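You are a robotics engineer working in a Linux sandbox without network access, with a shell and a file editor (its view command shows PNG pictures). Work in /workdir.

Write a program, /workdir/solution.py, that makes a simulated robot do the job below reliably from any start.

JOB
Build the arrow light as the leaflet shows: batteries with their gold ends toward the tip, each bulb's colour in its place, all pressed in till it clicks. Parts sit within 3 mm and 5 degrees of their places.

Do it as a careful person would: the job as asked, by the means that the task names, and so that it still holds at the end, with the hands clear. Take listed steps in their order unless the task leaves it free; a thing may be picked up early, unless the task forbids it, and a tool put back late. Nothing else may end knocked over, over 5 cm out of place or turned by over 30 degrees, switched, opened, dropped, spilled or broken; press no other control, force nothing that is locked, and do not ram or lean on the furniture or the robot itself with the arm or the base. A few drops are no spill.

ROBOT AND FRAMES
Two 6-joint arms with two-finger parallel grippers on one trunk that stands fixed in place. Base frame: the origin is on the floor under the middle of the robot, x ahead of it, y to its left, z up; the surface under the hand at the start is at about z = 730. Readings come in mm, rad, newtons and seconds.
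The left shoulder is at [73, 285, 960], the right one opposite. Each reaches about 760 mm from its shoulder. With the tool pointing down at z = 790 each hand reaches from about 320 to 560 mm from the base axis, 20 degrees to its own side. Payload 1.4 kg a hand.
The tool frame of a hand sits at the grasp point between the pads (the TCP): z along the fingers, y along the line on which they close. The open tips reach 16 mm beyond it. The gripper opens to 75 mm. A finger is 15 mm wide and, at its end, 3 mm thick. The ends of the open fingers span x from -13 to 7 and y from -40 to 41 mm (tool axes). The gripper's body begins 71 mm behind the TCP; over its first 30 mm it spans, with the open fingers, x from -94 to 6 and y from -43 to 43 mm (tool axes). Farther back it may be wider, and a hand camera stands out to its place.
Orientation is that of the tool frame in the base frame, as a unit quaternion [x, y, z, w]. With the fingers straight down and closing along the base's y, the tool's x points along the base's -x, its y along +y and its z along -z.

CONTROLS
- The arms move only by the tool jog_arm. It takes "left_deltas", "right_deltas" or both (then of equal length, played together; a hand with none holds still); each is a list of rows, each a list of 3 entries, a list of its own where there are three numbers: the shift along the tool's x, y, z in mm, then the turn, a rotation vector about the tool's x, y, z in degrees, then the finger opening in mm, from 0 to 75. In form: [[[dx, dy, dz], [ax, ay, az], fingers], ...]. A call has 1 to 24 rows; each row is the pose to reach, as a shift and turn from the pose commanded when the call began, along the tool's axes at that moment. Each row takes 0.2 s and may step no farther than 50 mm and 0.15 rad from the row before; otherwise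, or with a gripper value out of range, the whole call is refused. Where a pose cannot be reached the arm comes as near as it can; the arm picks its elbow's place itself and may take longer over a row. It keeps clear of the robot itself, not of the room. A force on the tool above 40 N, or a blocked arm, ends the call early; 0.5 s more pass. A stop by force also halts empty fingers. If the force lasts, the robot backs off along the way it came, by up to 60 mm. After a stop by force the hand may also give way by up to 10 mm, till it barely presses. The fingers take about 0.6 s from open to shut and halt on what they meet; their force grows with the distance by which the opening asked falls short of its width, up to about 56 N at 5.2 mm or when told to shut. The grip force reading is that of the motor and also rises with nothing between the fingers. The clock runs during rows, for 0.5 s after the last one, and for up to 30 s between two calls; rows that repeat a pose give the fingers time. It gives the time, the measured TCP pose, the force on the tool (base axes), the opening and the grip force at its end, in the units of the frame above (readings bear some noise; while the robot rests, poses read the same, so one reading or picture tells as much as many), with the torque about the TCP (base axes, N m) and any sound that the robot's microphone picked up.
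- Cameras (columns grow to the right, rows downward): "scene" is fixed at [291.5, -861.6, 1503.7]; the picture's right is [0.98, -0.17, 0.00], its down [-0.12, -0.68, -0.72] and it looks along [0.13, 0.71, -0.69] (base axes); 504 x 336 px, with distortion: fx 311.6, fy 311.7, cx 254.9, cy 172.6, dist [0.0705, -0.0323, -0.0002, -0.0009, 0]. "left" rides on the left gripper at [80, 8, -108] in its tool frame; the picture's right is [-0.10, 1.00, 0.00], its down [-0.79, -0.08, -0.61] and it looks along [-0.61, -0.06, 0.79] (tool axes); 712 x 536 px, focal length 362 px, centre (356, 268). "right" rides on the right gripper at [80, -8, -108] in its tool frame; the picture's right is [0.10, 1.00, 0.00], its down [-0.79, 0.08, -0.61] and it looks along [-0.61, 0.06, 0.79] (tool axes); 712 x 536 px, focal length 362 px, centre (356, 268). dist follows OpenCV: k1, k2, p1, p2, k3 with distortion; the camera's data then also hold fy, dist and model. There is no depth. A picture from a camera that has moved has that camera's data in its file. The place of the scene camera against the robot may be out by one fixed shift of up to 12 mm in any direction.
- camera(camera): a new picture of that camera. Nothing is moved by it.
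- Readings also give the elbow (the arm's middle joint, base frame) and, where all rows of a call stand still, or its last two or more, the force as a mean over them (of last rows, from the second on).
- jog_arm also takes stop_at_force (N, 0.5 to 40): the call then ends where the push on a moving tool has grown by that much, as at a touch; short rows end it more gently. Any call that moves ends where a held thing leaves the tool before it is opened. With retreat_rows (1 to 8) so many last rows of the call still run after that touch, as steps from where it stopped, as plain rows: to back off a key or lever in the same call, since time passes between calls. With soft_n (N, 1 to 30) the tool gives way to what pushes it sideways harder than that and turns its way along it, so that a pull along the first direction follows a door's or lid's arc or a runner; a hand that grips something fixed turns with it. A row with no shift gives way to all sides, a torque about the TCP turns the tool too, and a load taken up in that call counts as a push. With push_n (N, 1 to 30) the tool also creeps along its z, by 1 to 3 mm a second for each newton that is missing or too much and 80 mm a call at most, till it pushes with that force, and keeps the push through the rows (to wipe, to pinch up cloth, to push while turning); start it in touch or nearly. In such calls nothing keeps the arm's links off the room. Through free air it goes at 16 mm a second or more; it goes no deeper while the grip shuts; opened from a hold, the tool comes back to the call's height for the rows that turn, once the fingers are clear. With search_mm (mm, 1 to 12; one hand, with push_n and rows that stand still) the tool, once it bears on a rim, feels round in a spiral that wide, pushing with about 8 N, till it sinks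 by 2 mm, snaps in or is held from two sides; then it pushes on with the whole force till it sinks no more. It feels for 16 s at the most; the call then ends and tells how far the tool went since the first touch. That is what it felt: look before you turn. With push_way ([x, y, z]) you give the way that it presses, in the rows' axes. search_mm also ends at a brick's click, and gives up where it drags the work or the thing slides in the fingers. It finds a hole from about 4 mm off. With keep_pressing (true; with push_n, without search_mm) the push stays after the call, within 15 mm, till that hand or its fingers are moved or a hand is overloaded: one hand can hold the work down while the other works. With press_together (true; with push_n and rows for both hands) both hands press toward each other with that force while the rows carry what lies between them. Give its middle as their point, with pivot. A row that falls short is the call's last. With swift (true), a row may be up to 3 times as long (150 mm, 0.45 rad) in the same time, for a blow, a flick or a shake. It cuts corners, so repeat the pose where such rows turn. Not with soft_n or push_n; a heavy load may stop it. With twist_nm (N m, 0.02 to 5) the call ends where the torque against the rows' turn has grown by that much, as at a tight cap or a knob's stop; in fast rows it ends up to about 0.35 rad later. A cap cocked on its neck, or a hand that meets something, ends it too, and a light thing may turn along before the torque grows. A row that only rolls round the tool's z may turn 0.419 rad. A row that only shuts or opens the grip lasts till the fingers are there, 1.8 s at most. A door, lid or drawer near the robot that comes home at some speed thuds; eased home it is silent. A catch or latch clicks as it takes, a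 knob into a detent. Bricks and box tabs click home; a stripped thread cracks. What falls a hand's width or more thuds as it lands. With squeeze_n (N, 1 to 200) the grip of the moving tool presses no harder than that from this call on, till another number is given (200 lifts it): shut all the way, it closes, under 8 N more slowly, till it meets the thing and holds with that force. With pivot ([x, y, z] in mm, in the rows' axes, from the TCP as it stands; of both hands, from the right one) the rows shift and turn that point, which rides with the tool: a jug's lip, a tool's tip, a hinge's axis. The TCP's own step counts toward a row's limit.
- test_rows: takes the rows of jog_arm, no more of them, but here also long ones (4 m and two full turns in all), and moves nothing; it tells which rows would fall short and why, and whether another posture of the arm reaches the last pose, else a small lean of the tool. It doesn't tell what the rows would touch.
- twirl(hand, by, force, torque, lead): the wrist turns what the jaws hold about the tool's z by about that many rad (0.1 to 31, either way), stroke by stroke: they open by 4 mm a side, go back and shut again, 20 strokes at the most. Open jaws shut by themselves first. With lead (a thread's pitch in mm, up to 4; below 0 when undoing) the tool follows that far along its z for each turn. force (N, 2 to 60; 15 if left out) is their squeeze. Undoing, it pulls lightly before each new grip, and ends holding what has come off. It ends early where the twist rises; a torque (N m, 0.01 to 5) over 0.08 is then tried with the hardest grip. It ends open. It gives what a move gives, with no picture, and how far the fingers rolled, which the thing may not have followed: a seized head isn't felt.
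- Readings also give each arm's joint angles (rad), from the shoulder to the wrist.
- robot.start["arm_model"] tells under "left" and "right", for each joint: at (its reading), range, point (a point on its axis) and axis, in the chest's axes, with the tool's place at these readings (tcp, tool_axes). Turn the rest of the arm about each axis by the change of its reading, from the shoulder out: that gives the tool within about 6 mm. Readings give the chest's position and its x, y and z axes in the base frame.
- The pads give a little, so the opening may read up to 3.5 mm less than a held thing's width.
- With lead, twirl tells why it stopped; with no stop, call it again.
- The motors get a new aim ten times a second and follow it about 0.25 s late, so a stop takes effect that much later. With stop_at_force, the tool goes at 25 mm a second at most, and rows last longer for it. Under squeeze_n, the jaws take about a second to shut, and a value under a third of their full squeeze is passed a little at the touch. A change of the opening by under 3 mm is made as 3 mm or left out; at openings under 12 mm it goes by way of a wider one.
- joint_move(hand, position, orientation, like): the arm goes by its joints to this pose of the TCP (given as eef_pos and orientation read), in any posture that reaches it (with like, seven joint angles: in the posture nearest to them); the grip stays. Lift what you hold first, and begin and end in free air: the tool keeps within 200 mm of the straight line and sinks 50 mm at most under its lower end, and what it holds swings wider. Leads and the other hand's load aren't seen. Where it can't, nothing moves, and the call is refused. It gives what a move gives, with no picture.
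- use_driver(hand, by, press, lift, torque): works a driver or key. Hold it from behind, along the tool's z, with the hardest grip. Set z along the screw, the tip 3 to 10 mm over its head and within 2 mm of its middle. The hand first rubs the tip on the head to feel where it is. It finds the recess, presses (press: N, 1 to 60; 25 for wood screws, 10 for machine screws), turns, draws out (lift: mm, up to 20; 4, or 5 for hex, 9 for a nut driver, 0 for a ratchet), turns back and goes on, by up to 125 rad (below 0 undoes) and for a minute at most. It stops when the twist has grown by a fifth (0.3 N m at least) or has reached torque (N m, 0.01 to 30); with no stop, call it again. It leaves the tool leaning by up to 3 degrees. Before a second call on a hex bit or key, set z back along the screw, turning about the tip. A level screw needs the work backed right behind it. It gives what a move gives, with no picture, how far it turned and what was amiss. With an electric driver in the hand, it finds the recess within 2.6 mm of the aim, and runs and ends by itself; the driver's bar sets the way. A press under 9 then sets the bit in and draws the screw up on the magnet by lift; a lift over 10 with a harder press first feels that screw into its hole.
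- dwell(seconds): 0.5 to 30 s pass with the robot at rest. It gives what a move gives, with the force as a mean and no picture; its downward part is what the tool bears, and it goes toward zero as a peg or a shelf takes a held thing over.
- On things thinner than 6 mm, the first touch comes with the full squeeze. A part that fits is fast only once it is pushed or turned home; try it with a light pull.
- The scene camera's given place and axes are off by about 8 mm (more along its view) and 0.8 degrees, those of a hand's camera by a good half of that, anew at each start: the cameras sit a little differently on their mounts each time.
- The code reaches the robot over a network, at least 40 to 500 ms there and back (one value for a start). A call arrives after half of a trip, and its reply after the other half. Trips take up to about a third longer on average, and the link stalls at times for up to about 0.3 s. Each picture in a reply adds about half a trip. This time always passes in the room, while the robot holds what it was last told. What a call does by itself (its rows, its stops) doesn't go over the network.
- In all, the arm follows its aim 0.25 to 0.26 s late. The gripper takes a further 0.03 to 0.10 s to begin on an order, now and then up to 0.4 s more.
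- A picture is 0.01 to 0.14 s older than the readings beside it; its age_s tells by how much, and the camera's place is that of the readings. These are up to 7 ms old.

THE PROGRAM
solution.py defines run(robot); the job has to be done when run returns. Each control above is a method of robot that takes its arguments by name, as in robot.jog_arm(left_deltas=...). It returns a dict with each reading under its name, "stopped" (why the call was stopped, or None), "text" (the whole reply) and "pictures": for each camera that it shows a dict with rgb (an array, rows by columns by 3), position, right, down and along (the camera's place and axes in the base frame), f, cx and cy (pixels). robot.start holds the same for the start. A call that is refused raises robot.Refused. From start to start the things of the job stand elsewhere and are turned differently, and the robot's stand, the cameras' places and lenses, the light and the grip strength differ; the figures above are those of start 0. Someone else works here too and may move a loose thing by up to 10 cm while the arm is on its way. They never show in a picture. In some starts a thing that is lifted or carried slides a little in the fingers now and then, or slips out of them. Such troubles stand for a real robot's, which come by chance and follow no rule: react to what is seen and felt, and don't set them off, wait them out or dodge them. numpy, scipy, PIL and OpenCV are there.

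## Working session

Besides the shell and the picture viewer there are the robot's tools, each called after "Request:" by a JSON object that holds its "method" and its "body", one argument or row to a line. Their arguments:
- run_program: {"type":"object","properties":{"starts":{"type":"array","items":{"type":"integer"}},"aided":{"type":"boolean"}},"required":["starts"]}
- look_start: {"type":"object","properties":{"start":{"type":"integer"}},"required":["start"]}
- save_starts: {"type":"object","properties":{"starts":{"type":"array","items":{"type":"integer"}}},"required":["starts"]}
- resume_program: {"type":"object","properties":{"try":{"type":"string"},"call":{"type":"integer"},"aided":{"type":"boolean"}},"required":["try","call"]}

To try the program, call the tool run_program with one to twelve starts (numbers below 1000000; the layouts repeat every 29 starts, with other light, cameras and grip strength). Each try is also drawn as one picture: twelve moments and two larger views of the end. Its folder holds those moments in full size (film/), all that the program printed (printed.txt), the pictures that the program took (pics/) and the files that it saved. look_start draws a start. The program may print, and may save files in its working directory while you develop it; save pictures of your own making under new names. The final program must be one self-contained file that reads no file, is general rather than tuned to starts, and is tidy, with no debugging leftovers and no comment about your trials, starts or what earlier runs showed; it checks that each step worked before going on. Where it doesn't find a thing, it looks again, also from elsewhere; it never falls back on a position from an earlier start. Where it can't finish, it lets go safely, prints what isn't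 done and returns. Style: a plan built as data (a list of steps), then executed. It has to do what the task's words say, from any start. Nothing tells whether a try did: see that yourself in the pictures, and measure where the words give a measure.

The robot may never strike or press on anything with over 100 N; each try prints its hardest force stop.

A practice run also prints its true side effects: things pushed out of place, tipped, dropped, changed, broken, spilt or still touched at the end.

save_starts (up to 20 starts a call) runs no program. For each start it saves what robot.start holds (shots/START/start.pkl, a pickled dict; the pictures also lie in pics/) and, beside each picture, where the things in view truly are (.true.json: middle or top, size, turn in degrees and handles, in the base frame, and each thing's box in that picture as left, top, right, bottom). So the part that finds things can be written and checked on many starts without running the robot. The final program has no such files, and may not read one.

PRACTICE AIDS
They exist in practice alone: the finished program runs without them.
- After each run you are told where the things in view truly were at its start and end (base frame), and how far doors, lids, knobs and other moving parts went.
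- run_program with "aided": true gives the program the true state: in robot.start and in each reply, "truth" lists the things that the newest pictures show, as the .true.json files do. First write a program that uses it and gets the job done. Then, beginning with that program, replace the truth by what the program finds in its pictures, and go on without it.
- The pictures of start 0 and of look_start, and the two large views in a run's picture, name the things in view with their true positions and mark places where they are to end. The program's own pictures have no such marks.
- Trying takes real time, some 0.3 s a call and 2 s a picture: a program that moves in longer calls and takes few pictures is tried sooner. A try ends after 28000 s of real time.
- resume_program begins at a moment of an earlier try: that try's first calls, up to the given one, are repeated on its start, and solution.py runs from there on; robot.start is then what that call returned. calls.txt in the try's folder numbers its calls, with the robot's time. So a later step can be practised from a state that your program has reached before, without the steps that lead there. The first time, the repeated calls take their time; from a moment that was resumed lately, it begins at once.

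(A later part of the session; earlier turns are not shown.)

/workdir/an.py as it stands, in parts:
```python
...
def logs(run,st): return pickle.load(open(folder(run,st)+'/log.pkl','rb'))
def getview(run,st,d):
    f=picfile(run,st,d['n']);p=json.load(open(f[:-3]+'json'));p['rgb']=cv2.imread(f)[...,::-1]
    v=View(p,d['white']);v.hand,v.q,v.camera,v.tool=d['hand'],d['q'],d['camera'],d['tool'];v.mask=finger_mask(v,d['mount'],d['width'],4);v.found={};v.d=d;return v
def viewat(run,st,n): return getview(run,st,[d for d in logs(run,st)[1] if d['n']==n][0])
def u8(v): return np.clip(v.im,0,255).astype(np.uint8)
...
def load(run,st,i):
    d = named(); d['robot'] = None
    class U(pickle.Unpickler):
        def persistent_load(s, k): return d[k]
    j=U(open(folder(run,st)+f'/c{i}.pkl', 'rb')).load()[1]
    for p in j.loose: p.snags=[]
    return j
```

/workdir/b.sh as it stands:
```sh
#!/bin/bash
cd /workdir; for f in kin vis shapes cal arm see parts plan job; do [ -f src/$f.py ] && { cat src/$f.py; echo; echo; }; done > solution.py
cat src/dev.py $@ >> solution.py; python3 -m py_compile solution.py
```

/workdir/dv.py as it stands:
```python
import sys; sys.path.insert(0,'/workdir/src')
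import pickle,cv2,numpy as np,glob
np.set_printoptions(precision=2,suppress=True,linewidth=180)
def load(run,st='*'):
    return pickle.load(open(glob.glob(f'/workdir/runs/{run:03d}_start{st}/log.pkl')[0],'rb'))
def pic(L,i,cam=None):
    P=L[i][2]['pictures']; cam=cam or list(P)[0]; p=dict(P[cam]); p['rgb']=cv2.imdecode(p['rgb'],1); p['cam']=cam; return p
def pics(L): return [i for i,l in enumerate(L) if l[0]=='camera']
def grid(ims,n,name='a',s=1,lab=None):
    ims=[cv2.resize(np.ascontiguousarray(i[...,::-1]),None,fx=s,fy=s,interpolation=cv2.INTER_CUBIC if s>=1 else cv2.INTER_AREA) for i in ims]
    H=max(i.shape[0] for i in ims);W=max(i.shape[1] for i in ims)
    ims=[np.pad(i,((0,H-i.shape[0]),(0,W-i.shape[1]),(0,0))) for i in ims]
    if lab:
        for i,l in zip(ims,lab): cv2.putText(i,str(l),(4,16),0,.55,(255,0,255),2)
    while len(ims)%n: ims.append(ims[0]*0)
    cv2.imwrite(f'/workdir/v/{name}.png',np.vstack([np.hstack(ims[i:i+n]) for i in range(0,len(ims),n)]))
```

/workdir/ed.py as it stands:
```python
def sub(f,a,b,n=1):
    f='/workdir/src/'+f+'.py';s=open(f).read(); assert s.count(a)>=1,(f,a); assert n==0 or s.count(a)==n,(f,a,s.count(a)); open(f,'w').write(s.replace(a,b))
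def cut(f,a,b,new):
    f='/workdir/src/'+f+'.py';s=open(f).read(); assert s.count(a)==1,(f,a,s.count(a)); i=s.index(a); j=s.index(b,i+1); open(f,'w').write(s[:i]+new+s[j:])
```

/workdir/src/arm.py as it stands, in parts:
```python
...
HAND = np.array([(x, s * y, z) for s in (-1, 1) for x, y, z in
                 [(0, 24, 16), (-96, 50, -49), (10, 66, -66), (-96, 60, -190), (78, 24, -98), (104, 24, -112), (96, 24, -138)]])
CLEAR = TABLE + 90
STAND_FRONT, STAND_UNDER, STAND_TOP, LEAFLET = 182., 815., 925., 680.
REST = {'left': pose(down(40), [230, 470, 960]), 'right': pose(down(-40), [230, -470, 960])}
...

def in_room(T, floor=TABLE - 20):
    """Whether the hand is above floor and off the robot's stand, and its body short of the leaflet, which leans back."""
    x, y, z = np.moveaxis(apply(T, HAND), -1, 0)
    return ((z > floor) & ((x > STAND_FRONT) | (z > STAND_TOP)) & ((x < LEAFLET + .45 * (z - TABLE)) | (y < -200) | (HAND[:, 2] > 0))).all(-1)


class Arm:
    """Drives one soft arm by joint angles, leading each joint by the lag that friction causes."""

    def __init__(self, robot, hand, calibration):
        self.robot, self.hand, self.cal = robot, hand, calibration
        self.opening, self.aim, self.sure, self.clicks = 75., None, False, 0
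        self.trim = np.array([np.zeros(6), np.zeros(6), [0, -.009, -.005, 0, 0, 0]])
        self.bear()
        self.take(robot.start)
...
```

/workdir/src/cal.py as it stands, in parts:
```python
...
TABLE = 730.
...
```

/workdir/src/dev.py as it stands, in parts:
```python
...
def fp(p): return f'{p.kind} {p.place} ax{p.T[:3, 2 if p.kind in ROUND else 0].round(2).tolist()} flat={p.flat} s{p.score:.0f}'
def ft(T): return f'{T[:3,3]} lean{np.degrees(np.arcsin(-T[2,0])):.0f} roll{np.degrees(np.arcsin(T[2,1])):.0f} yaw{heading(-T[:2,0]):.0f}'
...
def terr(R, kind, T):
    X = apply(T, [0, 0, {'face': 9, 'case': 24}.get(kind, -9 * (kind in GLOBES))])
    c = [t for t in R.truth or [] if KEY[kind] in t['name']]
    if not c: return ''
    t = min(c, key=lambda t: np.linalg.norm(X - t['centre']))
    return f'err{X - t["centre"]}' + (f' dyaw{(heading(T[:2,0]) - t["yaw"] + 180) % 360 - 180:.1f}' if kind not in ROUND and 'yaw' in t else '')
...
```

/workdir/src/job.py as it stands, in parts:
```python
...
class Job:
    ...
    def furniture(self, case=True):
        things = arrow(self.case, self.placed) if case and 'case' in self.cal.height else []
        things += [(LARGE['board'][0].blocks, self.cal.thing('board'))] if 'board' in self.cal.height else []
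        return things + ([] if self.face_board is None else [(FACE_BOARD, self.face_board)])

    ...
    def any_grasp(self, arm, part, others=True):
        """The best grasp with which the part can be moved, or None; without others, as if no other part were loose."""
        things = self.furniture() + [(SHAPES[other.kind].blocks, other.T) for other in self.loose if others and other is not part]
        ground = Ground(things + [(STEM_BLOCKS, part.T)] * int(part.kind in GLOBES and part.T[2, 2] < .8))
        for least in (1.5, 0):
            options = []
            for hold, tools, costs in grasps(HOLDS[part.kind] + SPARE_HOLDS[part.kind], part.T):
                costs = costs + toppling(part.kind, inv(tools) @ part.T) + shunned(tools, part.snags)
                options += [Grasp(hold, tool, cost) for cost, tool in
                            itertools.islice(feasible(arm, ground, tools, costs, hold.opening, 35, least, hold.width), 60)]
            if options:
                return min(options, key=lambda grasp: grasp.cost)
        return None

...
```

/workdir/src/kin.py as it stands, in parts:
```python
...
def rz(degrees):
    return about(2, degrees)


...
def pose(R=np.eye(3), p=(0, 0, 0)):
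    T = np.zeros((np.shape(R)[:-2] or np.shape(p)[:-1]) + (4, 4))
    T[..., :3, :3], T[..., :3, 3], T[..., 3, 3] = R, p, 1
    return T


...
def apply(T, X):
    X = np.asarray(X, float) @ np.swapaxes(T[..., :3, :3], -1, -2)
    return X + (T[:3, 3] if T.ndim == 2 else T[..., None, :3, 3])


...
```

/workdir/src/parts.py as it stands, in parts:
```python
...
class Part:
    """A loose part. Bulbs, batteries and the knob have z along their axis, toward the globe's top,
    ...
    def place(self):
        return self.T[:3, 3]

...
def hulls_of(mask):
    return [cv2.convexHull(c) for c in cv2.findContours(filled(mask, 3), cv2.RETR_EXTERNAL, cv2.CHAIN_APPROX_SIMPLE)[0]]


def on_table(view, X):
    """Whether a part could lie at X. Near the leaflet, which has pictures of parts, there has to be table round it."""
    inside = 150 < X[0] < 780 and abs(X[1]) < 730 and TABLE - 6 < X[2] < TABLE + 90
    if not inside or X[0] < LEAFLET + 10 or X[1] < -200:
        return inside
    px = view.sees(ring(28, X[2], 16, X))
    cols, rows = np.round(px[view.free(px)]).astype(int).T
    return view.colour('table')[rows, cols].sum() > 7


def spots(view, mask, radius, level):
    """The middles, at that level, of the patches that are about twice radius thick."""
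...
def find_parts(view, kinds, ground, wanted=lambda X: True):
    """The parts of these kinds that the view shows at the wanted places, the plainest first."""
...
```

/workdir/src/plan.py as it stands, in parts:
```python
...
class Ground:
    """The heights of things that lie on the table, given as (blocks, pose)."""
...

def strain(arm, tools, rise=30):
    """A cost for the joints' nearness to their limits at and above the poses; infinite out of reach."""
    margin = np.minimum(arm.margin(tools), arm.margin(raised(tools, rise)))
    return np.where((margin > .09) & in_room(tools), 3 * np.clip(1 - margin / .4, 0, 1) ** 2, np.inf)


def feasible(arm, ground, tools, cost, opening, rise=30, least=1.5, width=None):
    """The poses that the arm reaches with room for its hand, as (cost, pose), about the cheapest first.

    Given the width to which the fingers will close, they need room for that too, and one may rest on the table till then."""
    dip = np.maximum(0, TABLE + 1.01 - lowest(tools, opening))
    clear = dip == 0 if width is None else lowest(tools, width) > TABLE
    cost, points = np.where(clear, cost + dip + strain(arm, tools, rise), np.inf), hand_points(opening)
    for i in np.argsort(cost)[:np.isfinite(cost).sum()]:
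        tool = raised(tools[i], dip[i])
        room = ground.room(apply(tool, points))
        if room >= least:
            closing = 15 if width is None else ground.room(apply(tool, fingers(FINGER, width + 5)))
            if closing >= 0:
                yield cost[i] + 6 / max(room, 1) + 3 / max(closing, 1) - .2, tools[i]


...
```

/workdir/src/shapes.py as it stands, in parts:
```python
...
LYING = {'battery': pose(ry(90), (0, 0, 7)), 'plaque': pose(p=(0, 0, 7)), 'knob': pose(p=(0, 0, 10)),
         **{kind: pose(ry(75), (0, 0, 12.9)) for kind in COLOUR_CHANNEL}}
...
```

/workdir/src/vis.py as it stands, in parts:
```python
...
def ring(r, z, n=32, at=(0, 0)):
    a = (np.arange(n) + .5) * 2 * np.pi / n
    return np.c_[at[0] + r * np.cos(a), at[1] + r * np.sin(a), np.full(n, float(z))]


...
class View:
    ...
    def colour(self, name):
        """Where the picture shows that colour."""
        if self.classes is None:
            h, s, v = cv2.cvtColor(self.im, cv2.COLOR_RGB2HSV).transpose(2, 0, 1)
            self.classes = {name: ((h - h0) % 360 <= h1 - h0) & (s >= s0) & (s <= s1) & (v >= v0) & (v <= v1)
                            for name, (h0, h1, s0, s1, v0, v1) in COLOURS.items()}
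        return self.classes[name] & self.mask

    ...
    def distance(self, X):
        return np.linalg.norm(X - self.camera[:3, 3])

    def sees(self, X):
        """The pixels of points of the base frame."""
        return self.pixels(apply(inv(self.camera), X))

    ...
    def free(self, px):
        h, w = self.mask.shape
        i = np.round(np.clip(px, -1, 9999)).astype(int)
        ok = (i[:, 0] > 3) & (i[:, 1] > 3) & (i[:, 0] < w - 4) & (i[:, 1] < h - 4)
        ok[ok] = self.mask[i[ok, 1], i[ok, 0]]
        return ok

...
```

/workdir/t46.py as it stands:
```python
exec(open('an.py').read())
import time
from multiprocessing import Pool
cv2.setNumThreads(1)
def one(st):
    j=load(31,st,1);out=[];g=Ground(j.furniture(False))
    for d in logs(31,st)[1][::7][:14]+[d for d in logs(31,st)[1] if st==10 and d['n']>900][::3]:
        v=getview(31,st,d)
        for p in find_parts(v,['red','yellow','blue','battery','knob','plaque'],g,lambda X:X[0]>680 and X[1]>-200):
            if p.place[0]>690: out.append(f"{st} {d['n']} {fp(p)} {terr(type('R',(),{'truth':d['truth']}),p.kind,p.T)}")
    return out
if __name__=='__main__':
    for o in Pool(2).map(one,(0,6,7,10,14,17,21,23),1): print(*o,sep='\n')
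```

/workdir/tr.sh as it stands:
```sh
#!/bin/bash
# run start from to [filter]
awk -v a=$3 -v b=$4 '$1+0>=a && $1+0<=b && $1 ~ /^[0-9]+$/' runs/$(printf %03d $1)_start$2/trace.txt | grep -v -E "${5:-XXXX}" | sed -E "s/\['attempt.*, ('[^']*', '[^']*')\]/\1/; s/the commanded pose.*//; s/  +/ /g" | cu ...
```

View /workdir/v/a.png

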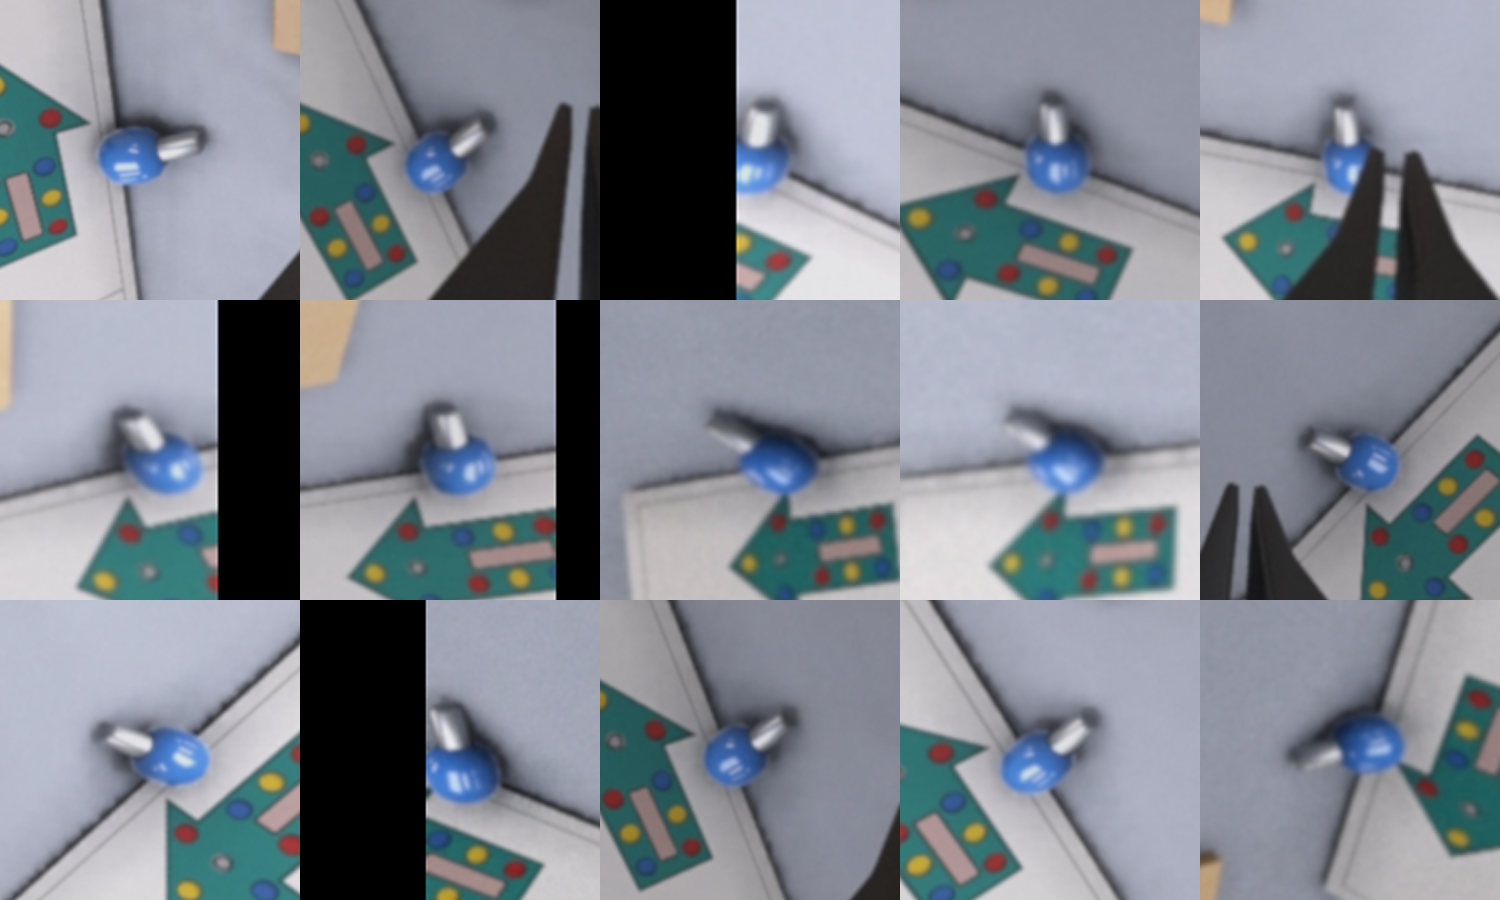

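```bash
cd /workdir && cat > t52.py <<'E'
exec(open('an.py').read())
j=load(34,10,14);g=Ground(j.furniture())
X=np.array([724,-190,742.]);ims=[]
old=on_table
on_table=lambda v,X:True
def cnt(v,X):
    r=v.sees(ring(28,X[2],16,X)); c,rr=np.round(r[v.free(r)]).astype(int).T
    return v.colour('table')[rr,c].sum()
for n in (881,884,890,949,952,1005,1008):
    v=viewat(34,10,n)
    patches = cv2.drawContours(np.zeros(v.mask.shape, np.uint8), hulls_of(v.colour('blue')), -1, 1, -1)
    sp=[(np.round(s),cnt(v,s)) for s in spots(v,patches,13,TABLE+22) if np.linalg.norm(s-X)<50]
    f=[(fp(p),cnt(v,p.place)) for p in find_parts(v,['blue'],g,lambda Y:np.linalg.norm(Y-X)<60)]
    print(n,sp,f)
    im=u8(v).copy(); im[v.colour('table')]//=2; ims.append(im)
grid(ims[:4],2)
E
python3 t52.py; grep -n "def colour" -A32 src/vis.py; grep -n "def ring" -A5 src/*.py
```

```text
881 [(array([ 726., -192.,  752.]), np.int64(10))] [('blue [ 732.16 -185.11  742.98] ax[0.87, 0.42, 0.26] flat=True s19', np.int64(7))]
884 [(array([ 728., -188.,  752.]), np.int64(7))] [('blue [ 734.85 -185.    742.74] ax[0.93, 0.26, 0.26] flat=True s14', np.int64(7))]
890 [(array([ 719., -183.,  752.]), np.int64(5))] [('blue [ 729.2  -185.61  742.74] ax[0.93, 0.27, 0.26] flat=True s12', np.int64(7))]
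949 [(array([ 729., -189.,  752.]), np.int64(7))] [('blue [ 737.33 -188.15  742.59] ax[0.93, 0.25, 0.26] flat=True s16', np.int64(7))]
952 [(array([ 725., -188.,  752.]), np.int64(7))] [('blue [ 735.22 -185.95  742.6 ] ax[0.92, 0.31, 0.26] flat=True s20', np.int64(6))]
1005 [(array([ 726., -190.,  752.]), np.int64(7))] [('blue [ 733.06 -188.33  742.71] ax[0.93, 0.26, 0.26] flat=True s14', np.int64(7))]
1008 [(array([ 724., -189.,  752.]), np.int64(7))] [('blue [ 733.82 -185.92  742.66] ax[0.93, 0.27, 0.26] flat=True s17', np.int64(7))]
120:    def colour(self, name):
121-        """Where the picture shows that colour."""
122-        if self.classes is None:
123-            h, s, v = cv2.cvtColor(self.im, cv2.COLOR_RGB2HSV).transpose(2, 0, 1)
124-            self.classes = {name: ((h - h0) % 360 <= h1 - h0) & (s >= s0) & (s <= s1) & (v >= v0) & (v <= v1)
125-                            for name, (h0, h1, s0, s1, v0, v1) in COLOURS.items()}
126-        return self.classes[name] & self.mask
127-
128-    def without(self, things):
129-        """The view with those things, given as (blocks, pose), left out."""
130-        covered, rest = np.zeros(self.mask.shape, np.uint8), copy.copy(self)
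131-        for X in (apply(inv(self.camera) @ T, block) for blocks, T in things for block in blocks):
132-            if X[:, 2].min() > 20:
133-                cv2.fillConvexPoly(covered, cv2.convexHull(np.round(np.clip(self.pixels(X), -2000, 2000)).astype(np.int32)), 1)
134-        rest.mask = self.mask & (cv2.dilate(covered, np.ones((7, 7), np.uint8)) == 0)
135-        return rest
136-
137-    def from_tool(self, mount, opening):
138-        """The view with the tool's frame in place of the base's."""
139-        view = copy.copy(self)
140-        view.camera, view.mask = mount, finger_mask(self, mount, opening, 3)
141-        return view
142-
143-    def hides(self, T, P):
144-        """Which points of a thing the cover hides; T: thing to camera."""
145-        if self.cover is None or np.linalg.norm((self.cover[1] @ T)[:3, 3]) > 180:
146-            return np.zeros(len(P), bool)
147-        solid, eye = self.cover
148-        return solid.hidden(apply(eye @ T, P), eye[:3, 3])
149-
150-    def samples(self, shape, T):
151-        found = shape.samples(self, T)
152-        shown = ~self.hides(T, found[0])
src/vis.py:3:def ring(r, z, n=32, at=(0, 0)):
src/vis.py-4-    a = (np.arange(n) + .5) * 2 * np.pi / n
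src/vis.py-5-    return np.c_[at[0] + r * np.cos(a), at[1] + r * np.sin(a), np.full(n, float(z))]
src/vis.py-6-
src/vis.py-7-
src/vis.py-8-def inset(poly, d):
```

```bash
cd /workdir && cp -r src src_old9 && cat > e.py <<'E'
exec(open('ed.py').read())
sub('arm','STAND_FRONT, STAND_UNDER, STAND_TOP, LEAFLET = 182., 815., 925., 680.','STAND_FRONT, STAND_TOP, LEAFLET = 182., 925., 680.')
cut('arm','def in_room(','class Arm:','''def in_room(T, slack=0):
    """Whether the hand is off the robot's stand, by slack less than usual, and its body short of the leaflet, which leans back."""
    x, y, z = np.moveaxis(apply(T, HAND), -1, 0)
    off_stand = (x > STAND_FRONT - slack) | (z > STAND_TOP - 3 * slack)
    off_leaflet = (x < np.maximum(LEAFLET, T[..., 0, 3:]) + .45 * (z - TABLE)) | (y < -200) | (HAND[:, 2] > 0)
    return ((z > TABLE - 20) & off_stand & off_leaflet).all(-1)


''')
sub('plan','def strain(arm, tools, rise=30):','def strain(arm, tools, rise=30, slack=0):')
sub('plan','& in_room(tools), 3','& in_room(tools, slack), 3')
sub('plan','least=1.5, width=None):','least=1.5, width=None, slack=0):')
sub('plan','strain(arm, tools, rise), np.inf)','strain(arm, tools, rise, slack), np.inf)')
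sub('job','for least in (1.5, 0):','for least, slack in ((1.5, 0), (0, 0), (0, 14)):')
sub('job','hold.opening, 35, least, hold.width), 60)]','hold.opening, 35, least, hold.width, slack), 60)]')
sub('parts',"[rows, cols].sum() > 7","[rows, cols].sum() > 2")
E
python3 e.py; grep -n "in_room(" src/*.py; cat ed.py; ./b.sh; cat > t51.py <<'E'
exec(open('an.py').read())
j=load(34,9,8); arm=j.arms['right']; j.loose=[]
for y,xs in ((-300,(170,175,180,190)),(-383,(170,175,180,190)),(-186,(700,715,733,745)),(-100,(680,700,715,733))):
    row=[]
    for x in xs:
        s=''
        for a in range(0,360,60):
            P=pose(rz(a),(x,y,TABLE))@LYING['red']
            g=j.any_grasp(arm,Part('red',P)); s+='#' if g else '.'
        row.append(f'{x}:{s}')
    print(y,*row,flush=True)
g=j.any_grasp(arm,Part('red',pose(rz(155),(170,-382,TABLE))@LYING['red'])); print(g and (ft(g.tool),g.hold[:4],g.cost))
g=j.any_grasp(arm,Part('red',pose(rz(16),(733,-186,TABLE))@LYING['red'])); print(g and (ft(g.tool),g.hold[:4],g.cost))
E
python3 t51.py; time python3 t46.py
```

```text
src/arm.py:26:def in_room(T, slack=0):
src/arm.py:244:        cost[(self.margin(T) < .16) | ~in_room(T) | (apply(T, self.bulk)[..., 2].min(1) < CLEAR - 5)] = np.inf
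src/plan.py:135:    return np.where((margin > .09) & in_room(tools, slack), 3 * np.clip(1 - margin / .4, 0, 1) ** 2, np.inf)
def sub(f,a,b,n=1):
    f='/workdir/src/'+f+'.py';s=open(f).read(); assert s.count(a)>=1,(f,a); assert n==0 or s.count(a)==n,(f,a,s.count(a)); open(f,'w').write(s.replace(a,b))
def cut(f,a,b,new):
    f='/workdir/src/'+f+'.py';s=open(f).read(); assert s.count(a)==1,(f,a,s.count(a)); i=s.index(a); j=s.index(b,i+1); open(f,'w').write(s[:i]+new+s[j:])
-300 170:...... 175:##.#.# 180:###### 190:######
-383 170:...... 175:##.#.# 180:###### 190:######
-186 700:###### 715:###### 733:###### 745:######
-100 680:###### 700:###### 715:###### 733:##.##.
None
('[ 727.47 -187.59  745.53] lean47 roll0 yaw16', ((0, 0, 0), None, 25.7, 38), np.float64(5.407021298525156))



10 910 blue [ 707.14 -164.14  742.82] ax[0.34, 0.9, 0.26] flat=True s9 err[ 2.06 -3.27 -0.51]
10 994 blue [ 705.79 -159.67  742.62] ax[0.46, 0.85, 0.26] flat=True s20 err[-0.35  1.69 -0.7 ]
10 1016 blue [ 703.77 -160.9   742.6 ] ax[0.34, 0.9, 0.26] flat=True s14 err[-1.33 -0.02 -0.75]
10 1047 blue [ 707.86 -157.95  742.7 ] ax[0.49, 0.83, 0.26] flat=True s15 err[ 1.45  3.56 -0.63]
10 1078 blue [ 707.58 -164.35  742.81] ax[0.36, 0.9, 0.26] flat=True s10 err[ 2.36 -3.43 -0.52]
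10 1162 blue [ 705.68 -159.69  742.6 ] ax[0.46, 0.85, 0.26] flat=True s19 err[-0.45  1.66 -0.73]
10 1184 blue [ 704.78 -161.46  742.62] ax[0.35, 0.9, 0.26] flat=True s14 err[-0.35 -0.56 -0.72]




real	0m11.028s
user	0m17.306s
sys	0m0.485s
```

```bash
cd /workdir && nproc && cat > t46.py <<'E'
exec(open('an.py').read())
import time
from multiprocessing import Pool
cv2.setNumThreads(1)
def one(a):
    run,st=a
    j=load(run,st,1);out=[];g=Ground(j.furniture(False));n=0
    for d in logs(run,st)[1][::3]:
        v=getview(run,st,d)
        px=v.sees(np.array([[760,y,780.] for y in (-150,0,150)]))
        if not v.free(px).any() or v.distance(np.array([740,0,760.]))>650: continue
        n+=1
        for p in find_parts(v,['red','yellow','blue','battery','knob','plaque'],g,lambda X:X[0]>680 and X[1]>-200):
            if p.place[0]>690: out.append(f"{st} {d['n']} {fp(p)} {terr(type('R',(),{'truth':d['truth']}),p.kind,p.T)}")
    return [f'{run} {st}: {n} views']+out[:6]
if __name__=='__main__':
    for o in Pool(2).map(one,[(34,s) for s in (7,4,5,8,9,11,12,15,16,18,22)]+[(33,s) for s in (0,1,3,6,13,17,19,20,21,23)],1): print(*o,sep='\n')
E
time python3 t46.py
```

```text
2
34 7: 9 views
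34 4: 7 views
34 5: 12 views
34 8: 7 views
34 9: 2 views
34 11: 12 views
34 12: 10 views
34 15: 9 views
34 16: 10 views
34 18: 8 views
34 22: 10 views
33 0: 8 views
33 1: 7 views
33 3: 10 views
33 6: 9 views
33 13: 7 views
33 17: 8 views
33 19: 27 views
33 20: 5 views
20 658 plaque [784.19 500.53 738.83] ax[0.79, 0.61, -0.01] flat=True s12 err[468.19 443.53 -36.17] dyaw73.9
33 21: 15 views
33 23: 10 views
real	0m46.740s
user	0m51.093s
sys	0m3.213s
```

```bash
cd /workdir && cat cfg.py; cat src/dev.py; cat > cfg.py <<'E'
last=99
resume='/workdir/runs/034_start10/c14.pkl'
E
./b.sh
```

```text
last=99
import pickle, io, os, time, traceback
np.set_printoptions(precision=1, suppress=True, linewidth=200)
cv2.setNumThreads(1)
G_ = globals()
class Log:
    """Development wrapper that records every call."""
    def __init__(s, robot):
        s.r = robot; s.start = robot.start; s.Refused = robot.Refused; s.log = []; s.n = 0; s.truth = robot.start.get('truth'); s.clock = 0; s.views = []; s.fails = 0; s.f = open('trace.txt', 'w')
    def say(s, *a):
        print(f'{s.n:4d} {s.clock:5.0f}', *a, file=s.f, flush=True)
    def __getattr__(s, n):
        if n.startswith('__'): raise AttributeError(n)
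        def f(**k):
            s.n += 1
            try: r = getattr(s.r, n)(**k)
            except s.Refused as e:
                s.say('   # REFUSED', n, str(e)[:150]); raise
            s.log.append((s.n, n, k, {a: b for a, b in r.items() if a != 'pictures'})); s.last = r; s.clock = r.get('clock', s.clock)
            if n == 'camera': s.truth = r.get('truth')
            for line in r['text'].split('\n'):
                if (':' not in line[:45] and 'allow a turn' not in line and line != 'taken') or any(w in line for w in ('sound', 'click', 'heard', 'thud')): s.say('   #', line[:200])
            if r.get('stopped'): s.say('   # STOP', r['stopped'][:200])
            return r
        return f
    def save(s):
        pickle.dump((s.log, s.views), open('log.pkl', 'wb'))
def named():
    d = {k: v for k, v in G_.items() if isinstance(v, type) and v.__module__ == Job.__module__}
    d.update(UP=UP, CLOSED=CLOSED); d.update({f'P{i}': s for i, s in enumerate(PLAN)}); d.update({f'H{k}{i}': h for k in HOLDS for i, h in enumerate(HOLDS[k] + SPARE_HOLDS.get(k, []))})
    d.update({'L' + k: v[0] for k, v in LARGE.items()})
    return d
def dump(job, robot, path):
    ids = {id(v): k for k, v in named().items()}; ids[id(robot)] = 'robot'
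    class P(pickle.Pickler):
        def persistent_id(s, o): return ids.get(id(o))
    for a in job.arms.values(): a.reply = None
    P(open(path, 'wb')).dump((robot.n, job))
def restore(path, robot):
    d = named(); d['robot'] = robot
    class U(pickle.Unpickler):
        def persistent_load(s, k): return d[k]
    n, job = U(open(path, 'rb')).load()
    if robot is not None: robot.n = n
    job.working_poses = working_poses()
    return job
def f3(C): return f'({C[0,3]:.1f},{C[1,3]:.1f},{heading(C[:2,0]):.1f})'
def fp(p): return f'{p.kind} {p.place} ax{p.T[:3, 2 if p.kind in ROUND else 0].round(2).tolist()} flat={p.flat} s{p.score:.0f}'
def ft(T): return f'{T[:3,3]} lean{np.degrees(np.arcsin(-T[2,0])):.0f} roll{np.degrees(np.arcsin(T[2,1])):.0f} yaw{heading(-T[:2,0]):.0f}'
def fg(h): return f'{h.G[:3,3]} z{h.G[:3,2].round(2).tolist()} x{h.G[:3,0].round(2).tolist()}'
KEY = {'battery': 'battery', 'plaque': 'plaque', 'knob': 'knob', 'face': 'teal', 'case': 'light case', 'red': 'red push', 'yellow': 'yellow push', 'blue': 'blue push'}
def terr(R, kind, T):
    X = apply(T, [0, 0, {'face': 9, 'case': 24}.get(kind, -9 * (kind in GLOBES))])
    c = [t for t in R.truth or [] if KEY[kind] in t['name']]
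    if not c: return ''
    t = min(c, key=lambda t: np.linalg.norm(X - t['centre']))
    return f'err{X - t["centre"]}' + (f' dyaw{(heading(T[:2,0]) - t["yaw"] + 180) % 360 - 180:.1f}' if kind not in ROUND and 'yaw' in t else '')
def instrument(R):
    def wrap(cls, name, after=None, before=None):
        old = getattr(cls, name)
        def new(s, *a, **k):
            if before: R.say(name, before(s, *a, **k))
            r = old(s, *a, **k)
            if after: R.say(name, after(s, r, *a, **k))
            return r
        setattr(cls, name, new)
    def looked(s, v):
        R.views.append(dict(n=R.n, hand=v.hand, q=v.q, camera=v.camera, tool=v.tool, white=s.sight.white[v.hand], width=s.arm.width, mount=s.cal.mount(v.hand), found=set(v.found), truth=R.truth,
                            things={k: s.cal.thing(k) for k in s.cal.height}, held=s.held and (s.held.part.kind, s.held.G), closed=s.sight.closed))
        return f'{v.hand[0]} {sorted(v.found)} ' + (f3(s.case) + ' ' + terr(R, 'case', s.case) if 'case' in v.found else '')
    wrap(Job, 'look', looked)
    wrap(Job, 'survey', lambda s, r: f'{ {k: f3(s.cal.thing(k)) for k in s.cal.height} }\n' + '\n'.join('        ' + fp(p) for p in s.loose))
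    wrap(Job, 'inspect', lambda s, r, p: f'{fp(r)} {terr(R, r.kind, r.T)}' if r else f'NONE at {fp(p)}')
    wrap(Job, 'close_on', lambda s, r, p, g: f'width {s.arm.width:.1f} G {fg(s.held)}', lambda s, p, g: f'{s.arm.hand} {fp(p)} {terr(R, p.kind, p.T)} tool {ft(g.tool)} cost {g.cost:.1f} hold {g.hold.point} {g.hold.width}')
    wrap(Job, 'feel', lambda s, r, v: f'w{s.arm.width:.1f} {fg(s.held)} {terr(R, s.held.part.kind, v.tool @ s.held.G)}')
    wrap(Job, 'move_case', None, lambda s, g: f'{f3(s.case)} -> {f3(g)}')
    wrap(Job, 'set_aside', lambda s, r, *a: fp(s.loose[-1]), lambda s, *a: '')
    wrap(Job, 'lower', lambda s, r, st, t, se: f'h{r:.1f} off{(s.arm.pose - t)[:2, 3]} F{s.arm.force} search {se}', lambda s, st, t, se: ft(t))
    wrap(Job, 'miss', lambda s, r, st: f'{r[0]} turn {r[1]}')
    wrap(Job, 'neighbour_in_the_way', None, lambda s, p: fp(p))
    wrap(Job, 'disown', None, lambda s, st: st.name)
    wrap(Job, 'height_over', lambda s, r, t: f'{r:.1f} F{s.arm.force}')
    wrap(Job, 'shows', lambda s, r, v, st: f'{r} {terr(R, st.kind, s.case @ st.seat)}')
    wrap(Job, 'press_home', lambda s, r, st, h: f'clicked {st in s.clicked}', lambda s, st, h: f'hard {len(h)}')
    wrap(Job, 'recover', None, lambda s: f'held {bool(s.held)} width {s.arm.width:.1f}')
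    wrap(Job, 'drop_it', None, lambda s: '')
    wrap(Job, 'find_case', None, lambda s: '')
    wrap(Arm, 'reach', lambda s, r, T, st: f'{(s.pose - T)[:3, 3]} F{s.force[2]:.1f}')
    wrap(Arm, 'push', None, lambda s, *a, **k: f'{a} {k}')
    old = Job.attempt
    def attempt(s, step, again):
        R.fails = R.fails * again + again
        if R.fails > 5 or R.clock > 2300: raise Lost('development limit')
        try: return old(s, step, again)
        except Failed as e:
            R.say('FAILED', e, [f'{f.name}:{f.lineno}' for f in traceback.extract_tb(e.__traceback__)][1:]); raise
    Job.attempt = attempt
def run(robot):
    R = Log(robot); instrument(R); cfg = {}
    if os.path.exists('/workdir/cfg.py'): exec(open('/workdir/cfg.py').read(), cfg)
    first, last = 0, cfg.get('last', 99)
    if cfg.get('resume') and robot.start['clock'] > 1:
        job = restore(cfg['resume'], R); first = int(cfg['resume'].split('/c')[-1].split('.')[0])
        for a in job.arms.values(): a.sure = False; a.take(robot.start)
    else: job = Job(R)
    try:
        for i, step in list(enumerate(PLAN))[first:last + 1]:
            dump(job, R, f'c{i}.pkl'); R.say(f'======== {i} {step.name} cpu {time.process_time():.0f}')
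            ok = job.do(step); R.save()
            if not ok: print('GAVE UP', step.name); break
        else: dump(job, R, f'c{i + 1}.pkl')
        job.finish(); print('clicked', len(job.clicked), 'clock', R.clock, 'cpu', round(time.process_time()))
    except Exception:
        R.say(traceback.format_exc()); print(traceback.format_exc()[-600:])
    finally: R.save()
```

Request:
{"method": "resume_program", "body": {
  "try": "034_start10",
  "call": 878,
  "aided": true
}}

```text
start 10: the program ran to its end; ended at 1659 s after 71 calls; force stops 1, the hardest at 40 N; side effects: none; picture: runs/035_start10/film.png
truly, at the start (base frame, mm): arrow light case middle [556.0, -63.0, 754.0], turned -91.0 degrees; teal arrow face middle [533.0, 246.0, 760.0], turned -90.0 degrees; white party plaque middle [652.0, -395.0, 746.0], turned -109.0 degrees; black switch knob middle [523.0, 419.0, 740.0], turned 88.0 degrees; blue and gold battery middle [563.0, -404.0, 746.0], turned -179.0 degrees; blue and gold battery middle [433.0, -493.0, 737.0], turned 72.0 degrees; red push-in bulb middle [565.0, -472.0, 750.0], turned -127.0 degrees; yellow push-in bulb middle [553.0, -526.0, 750.0], turned 176.0 degrees; blue push-in bulb middle [639.0, -501.0, 750.0], turned -110.0 degrees; red push-in bulb middle [532.0, -368.0, 762.0], turned -90.0 degrees; yellow push-in bulb middle [419.0, -248.0, 741.0], turned 179.0 degrees; blue push-in bulb middle [480.0, -340.0, 762.0], turned -90.0 degrees; red push-in bulb middle [515.0, -272.0, 750.0], turned 19.0 degrees; yellow push-in bulb middle [633.0, -577.0, 741.0], turned -62.0 degrees; blue push-in bulb middle [648.0, -250.0, 750.0], turned -10.0 degrees; bulb board middle [560.0, -395.0, 741.0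], turned -90.0 degrees
truly, at the end (base frame, mm): arrow light case middle [369.0, 18.0, 754.0], turned -51.0 degrees; teal arrow face middle [369.0, 17.0, 773.0], turned -51.0 degrees; white party plaque middle [328.0, 67.0, 775.0], turned -51.0 degrees; black switch knob middle [402.0, -23.0, 778.0], turned 34.0 degrees; blue and gold battery middle [310.0, 90.0, 751.0], turned -52.0 degrees; red push-in bulb middle [271.0, 85.0, 781.0], turned -145.0 degrees; yellow push-in bulb middle [354.0, 88.0, 781.0], turned -127.0 degrees; blue push-in bulb middle [334.0, 8.0, 781.0], turned 39.0 degrees; red push-in bulb middle [385.0, 50.0, 781.0], turned 31.0 degrees; yellow push-in bulb middle [303.0, 47.0, 781.0], turned -50.0 degrees; blue push-in bulb middle [322.0, 127.0, 781.0], turned 17.0 degrees; red push-in bulb middle [360.0, -54.0, 781.0], turned -58.0 degrees; yellow push-in bulb middle [436.0, -64.0, 781.0], turned -17.0 degrees; blue push-in bulb middle [441.0, 12.0, 781.0], turned -63.0 degrees; yellow birthday t-shirt middle [350.0, 519.0, 758.0], its own corners (two of the hem, then the upper outer ends) [[287.0, 537.0, 732.0], [316.0, 450.0, 732.0], [346.0, 423.0, 731.0], [306.0, 601.0, 731.0]], the middle of its top edge [450.0, 498.0, 732.0], 20% lying open; bulb board middle [560.0, -395.0, 741.0], turned -90.0 degrees
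clicked 13 clock 1658.8 cpu 9
```

```bash
cd /workdir && ./tr.sh 35 10 878 1100 | head -70
```

```text
 878 0 ======== 14 blue bulb on the wing cpu 3
 883 1556 look r ['board'] 
 883 1556 inspect blue [ 732.3 -184.9 742.9] ax[0.87, 0.41, 0.26] flat=True s20 err[ 0.5 1.4 -0.5]
 886 1562 look r [] 
 886 1562 close_on right blue [ 735.7 -182.4 743.2] ax[0.91, 0.32, 0.25] flat=True s20 err[ 3.5 4.7 -0.1] tool [ 730. -182.8 745.8] lean47 roll0 yaw4 cost 4.9 hold (0, 0, 0) 2
 889 1566 reach [ 0.5 -0.7 0.1] F2.4
 890 1568 reach [-1.4 -0.9 0.5] F2.7
 890 1568 height_over 1.6 F[-3.9 -0.8 2.7]
 892 1573 close_on width 25.5 G [-2.2 0. 7.4] z[-0.83, 0.25, 0.51] x[0.54, 0.07, 0.84]
 893 1573 look r [] 
 893 1573 feel w25.5 [-2.4 0.2 5.9] z[-0.84, 0.25, 0.49] x[0.53, 0.13, 0.84] err[3.2 3.4 4.8]
 893 1573 set_aside 
 897 1581 look r ['case'] (366.9,17.2,-50.3) err[-2.1 -0.8 0. ] dyaw0.7
 897 1581 feel w25.5 [-2.5 0.1 6. ] z[-0.84, 0.24, 0.49] x[0.53, 0.14, 0.84] err[ 0.7 -1.1 0.9]
 898 1584 reach [-0. 1.1 -0.5] F1.6
 901 1589 set_aside blue [ 340. -290. 742.9] ax[0.17, 0.95, 0.26] flat=False s1000
 904 1593 look r ['board'] 
 904 1593 inspect blue [ 343.8 -292.8 743.2] ax[0.42, 0.87, 0.26] flat=True s25 err[-1.1 0.3 -0.1]
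 907 1597 look r [] 
 907 1597 close_on right blue [ 341.9 -292.6 744. ] ax[0.45, 0.86, 0.26] flat=True s25 err[-3.2 0.7 0.6] tool [ 342.7 -290.9 750. ] lean-36 roll0 yaw62 cost 5.0 hold (0, 0, 0)
 908 1599 reach [ 0.8 -0.4 0.9] F1.4
 909 1601 reach [1.3 0.2 0.9] F1.2
 909 1601 height_over 1.2 F[-1.6 -0.8 1.2]
 911 1605 close_on width 24.9 G [-1.7 0. 7.1] z[-0.64, -0.0, -0.77] x[-0.77, 0.01, 0.64]
 912 1605 look r [] 
 912 1605 feel w24.9 [-1.7 0. 8.4] z[-0.34, 0.05, -0.94] x[-0.94, -0.01, 0.34] err[-2.3 0.2 -0.7]
 915 1611 look r ['case'] (366.7,17.5,-50.4) err[-2.3 -0.5 0. ] dyaw0.6
 915 1611 feel w24.8 [-0.6 -0.2 6.7] z[-0.6, 0.09, -0.79] x[-0.8, -0.02, 0.6] err[-2.3 0.6 -0.1]
 918 1616 look r ['board', 'case'] (366.9,17.5,-50.4) err[-2.1 -0.5 0. ] dyaw0.6
 918 1616 feel w24.8 [-0.5 -0.1 7.1] z[-0.61, 0.08, -0.79] x[-0.8, -0.05, 0.6] err[-2.3 1.3 -0.6]
 918 1616 lower [433.9 13.7 795.8] lean37 roll4 yaw-21
 919 1619 height_over 3.4 F[-0.8 0.2 0.5]
 920 1621 height_over 1.0 F[-1.3 0.4 3.3]
 920 1621 lower h1.0 off[ 0.7 -0. ] F[-1.3 0.4 3.3] search False
 921 1621 look r ['case'] (366.8,17.5,-50.3) err[-2.2 -0.5 0. ] dyaw0.7
 921 1621 feel w24.6 [-0.4 0. 6.8] z[-0.61, 0.07, -0.79] x[-0.79, -0.05, 0.6] err[-3.3 1.5 0. ]
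 921 1621 miss [-1.9 1.4 0.5] turn [0.6 0.2 0. ]
 924 1626 press_home hard 0
 927 1630 look r ['case'] (367.0,17.2,-50.4) err[-2. -0.8 0. ] dyaw0.6
 927 1630 shows True err[-1.4 0.3 -1.5]
 930 1635 reach [0.1 1.3 0.2] F-0.6
 932 1638 height_over 3.2 F[ 2.5 1.3 12.3]
 933 1639 height_over 1.8 F[ 1.5 -0.4 14.5]
 934 1640 height_over 1.4 F[ 0.7 -0.2 19. ]
 935 1641 height_over -0.6 F[ 0.2 -0.7 20.7]
 936 1642 # heard: snap
 938 1646 press_home clicked True
 941 1648 look r ['case'] (367.4,17.2,-50.3) err[-1.6 -0.8 0. ] dyaw0.7
 941 1648 shows True err[-2. 0.3 -0.5]
```

```bash
cd /workdir && ./tr.sh 34 5 50 160 "look|reach" | head -70; cat runs/034_start5/printed.txt
```

```text
 50 130 move_case (371.6,6.3,171.5) -> (385.0,-20.0,108.0)
 57 147 close_on left case [371.1 5.4 730. ] ax[-0.99, 0.15, 0.0] flat=False s0 err[0.1 0.4 0. ] dyaw-0.4 tool [377.6 -35.2 757.8] lean5 roll0 yaw-8 cost 2.0 hold (-14.5, 39.2
 61 154 height_over 0.5 F[ 0. -0.5 1.6]
 63 159 close_on width 31.1 G [15.4 39.2 26.7] z[-0.09, 0.0, -1.0] x[1.0, -0.0, -0.09]
 72 179 find_case 
 75 185 ======== 1 battery at the tail cpu 40
 84 209 inspect battery [ 540.3 -319.6 751.9] ax[0.01, -0.98, 0.2] flat=False s47 err[0.3 0.4 1.9]
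 87 217 close_on right battery [ 541. -320.5 750.5] ax[-0.07, -0.99, 0.11] flat=False s47 err[ 1. -0.5 0.5] tool [ 538.2 -318. 762. ] lean5 roll-11 yaw-3 cost 6.8 hold (0, 0, 
 92 226 height_over 3.0 F[1.7 1.6 3.6]
 94 231 close_on width 49.7 G [-1. -0. 13.2] z[0.0, -1.0, -0.0] x[0.09, -0.0, 1.0]
 95 231 feel w49.7 [-0.4 -0.1 11.2] z[0.04, -1.0, 0.05] x[0.09, 0.05, 0.99] err[ 0.4 -0. 1.1]
 95 231 set_aside 
 98 239 feel w49.7 [-0.5 -0.1 11.6] z[0.03, -1.0, 0.06] x[0.09, 0.06, 0.99] err[ 0.8 -0. 0.8]
 102 249 set_aside battery [ 280. -250. 737.] ax[0.77, -0.64, 0.0] flat=False s1000
 105 253 inspect battery [ 274.1 -258.4 736.8] ax[0.82, -0.57, -0.0] flat=True s38 err[ 0.1 0.6 -0.2]
 108 260 close_on right battery [ 274.6 -258.5 736.4] ax[0.82, -0.57, -0.0] flat=True s38 err[ 0.6 0.5 -0.6] tool [ 273.8 -257.9 747.6] lean-5 roll0 yaw-35 cost 2.4 hold (0, 0
 111 266 height_over 1.0 F[1. 0.2 0.5]
 113 271 close_on width 12.9 G [-1.8 0. 11.8] z[-1.0, 0.0, -0.08] x[-0.08, 0.0, 1.0]
 114 271 feel w12.9 [-1.7 0.2 11.2] z[-1.0, -0.0, -0.05] x[-0.05, 0.0, 1.0] err[ 0.4 -0.4 0.4]
 118 281 feel w12.9 [-1.3 0.1 10.4] z[-1.0, 0.01, -0.04] x[-0.04, 0.0, 1.0] err[0.2 0.2 0.6]
 118 281 lower [ 409.6 -105.9 767.5] lean-2 roll-0 yaw108
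 119 286 height_over 1.2 F[-0.2 -0.1 2.9]
 120 287 height_over 1.2 F[-0.4 0.7 -1. ]
 120 287 lower h1.2 off[1.7 0.3] F[-0.4 0.7 -1. ] search False
 121 287 feel w12.9 [-1.3 0.2 10.5] z[-1.0, 0.01, -0.05] x[-0.05, 0.0, 1.0] err[0.5 0.1 0.2]
 121 287 miss [1.2 0.2 0.2] turn [0.5 0.2 0. ]
 124 293 press_home hard 0
 127 296 shows True err[ 0.3 -0.2 -6. ]
 130 302 height_over 0.3 F[0.8 0.1 7. ]
 131 303 # heard: snap
 133 306 # STOP stopped in row 4 (right hand): the held thing left the tool; 
 133 306 FAILED stopped in row 4 (right hand): the held thing left the tool; 
 133 306 recover held False width 8.0
 138 312 shows True err[ 0.3 -0.1 0. ]
 138 312 ======== 2 battery in the middle cpu 48
 142 323 inspect battery [ 571. -188.1 736.5] ax[-0.98, 0.2, 0.0] flat=True s32 err[ 1. -2.1 -0.5]
 145 330 close_on right battery [ 570.5 -186.6 737.3] ax[-0.98, 0.21, 0.0] flat=True s32 err[ 0.5 -0.6 0.3] tool [ 553.9 -178.1 749.4] lean34 roll-13 yaw-32 cost 20.6 hold (0,
 148 338 height_over 4.2 F[0.4 3.5 9.8]
 151 344 close_on width 12.6 G [-8.5 0. 25.1] z[0.87, -0.0, -0.49] x[0.47, 0.24, 0.85]
 152 344 feel w12.6 [-12. 0.9 23.7] z[0.81, -0.06, -0.59] x[0.58, 0.25, 0.77] err[-4.6 1.9 5. ]
 152 344 set_aside 
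 156 357 feel w12.6 [-12.1 1.2 24.1] z[0.8, -0.08, -0.59] x[0.59, 0.25, 0.77] err[ 1.8 -6.4 2.6]
battery at the tail: stopped in row 4 (right hand): the held thing left the tool; the commanded pose is now the measured one
yellow bulb right of the plaque: the fingers did not get down round the yellow
blue bulb on the wing: the blue cannot go in as it is held
clicked 13 clock 1705.6 cpu 122
```

```bash
cd /workdir && echo "last=99" > cfg.py && ./b.sh
```

```text
(no output)
```

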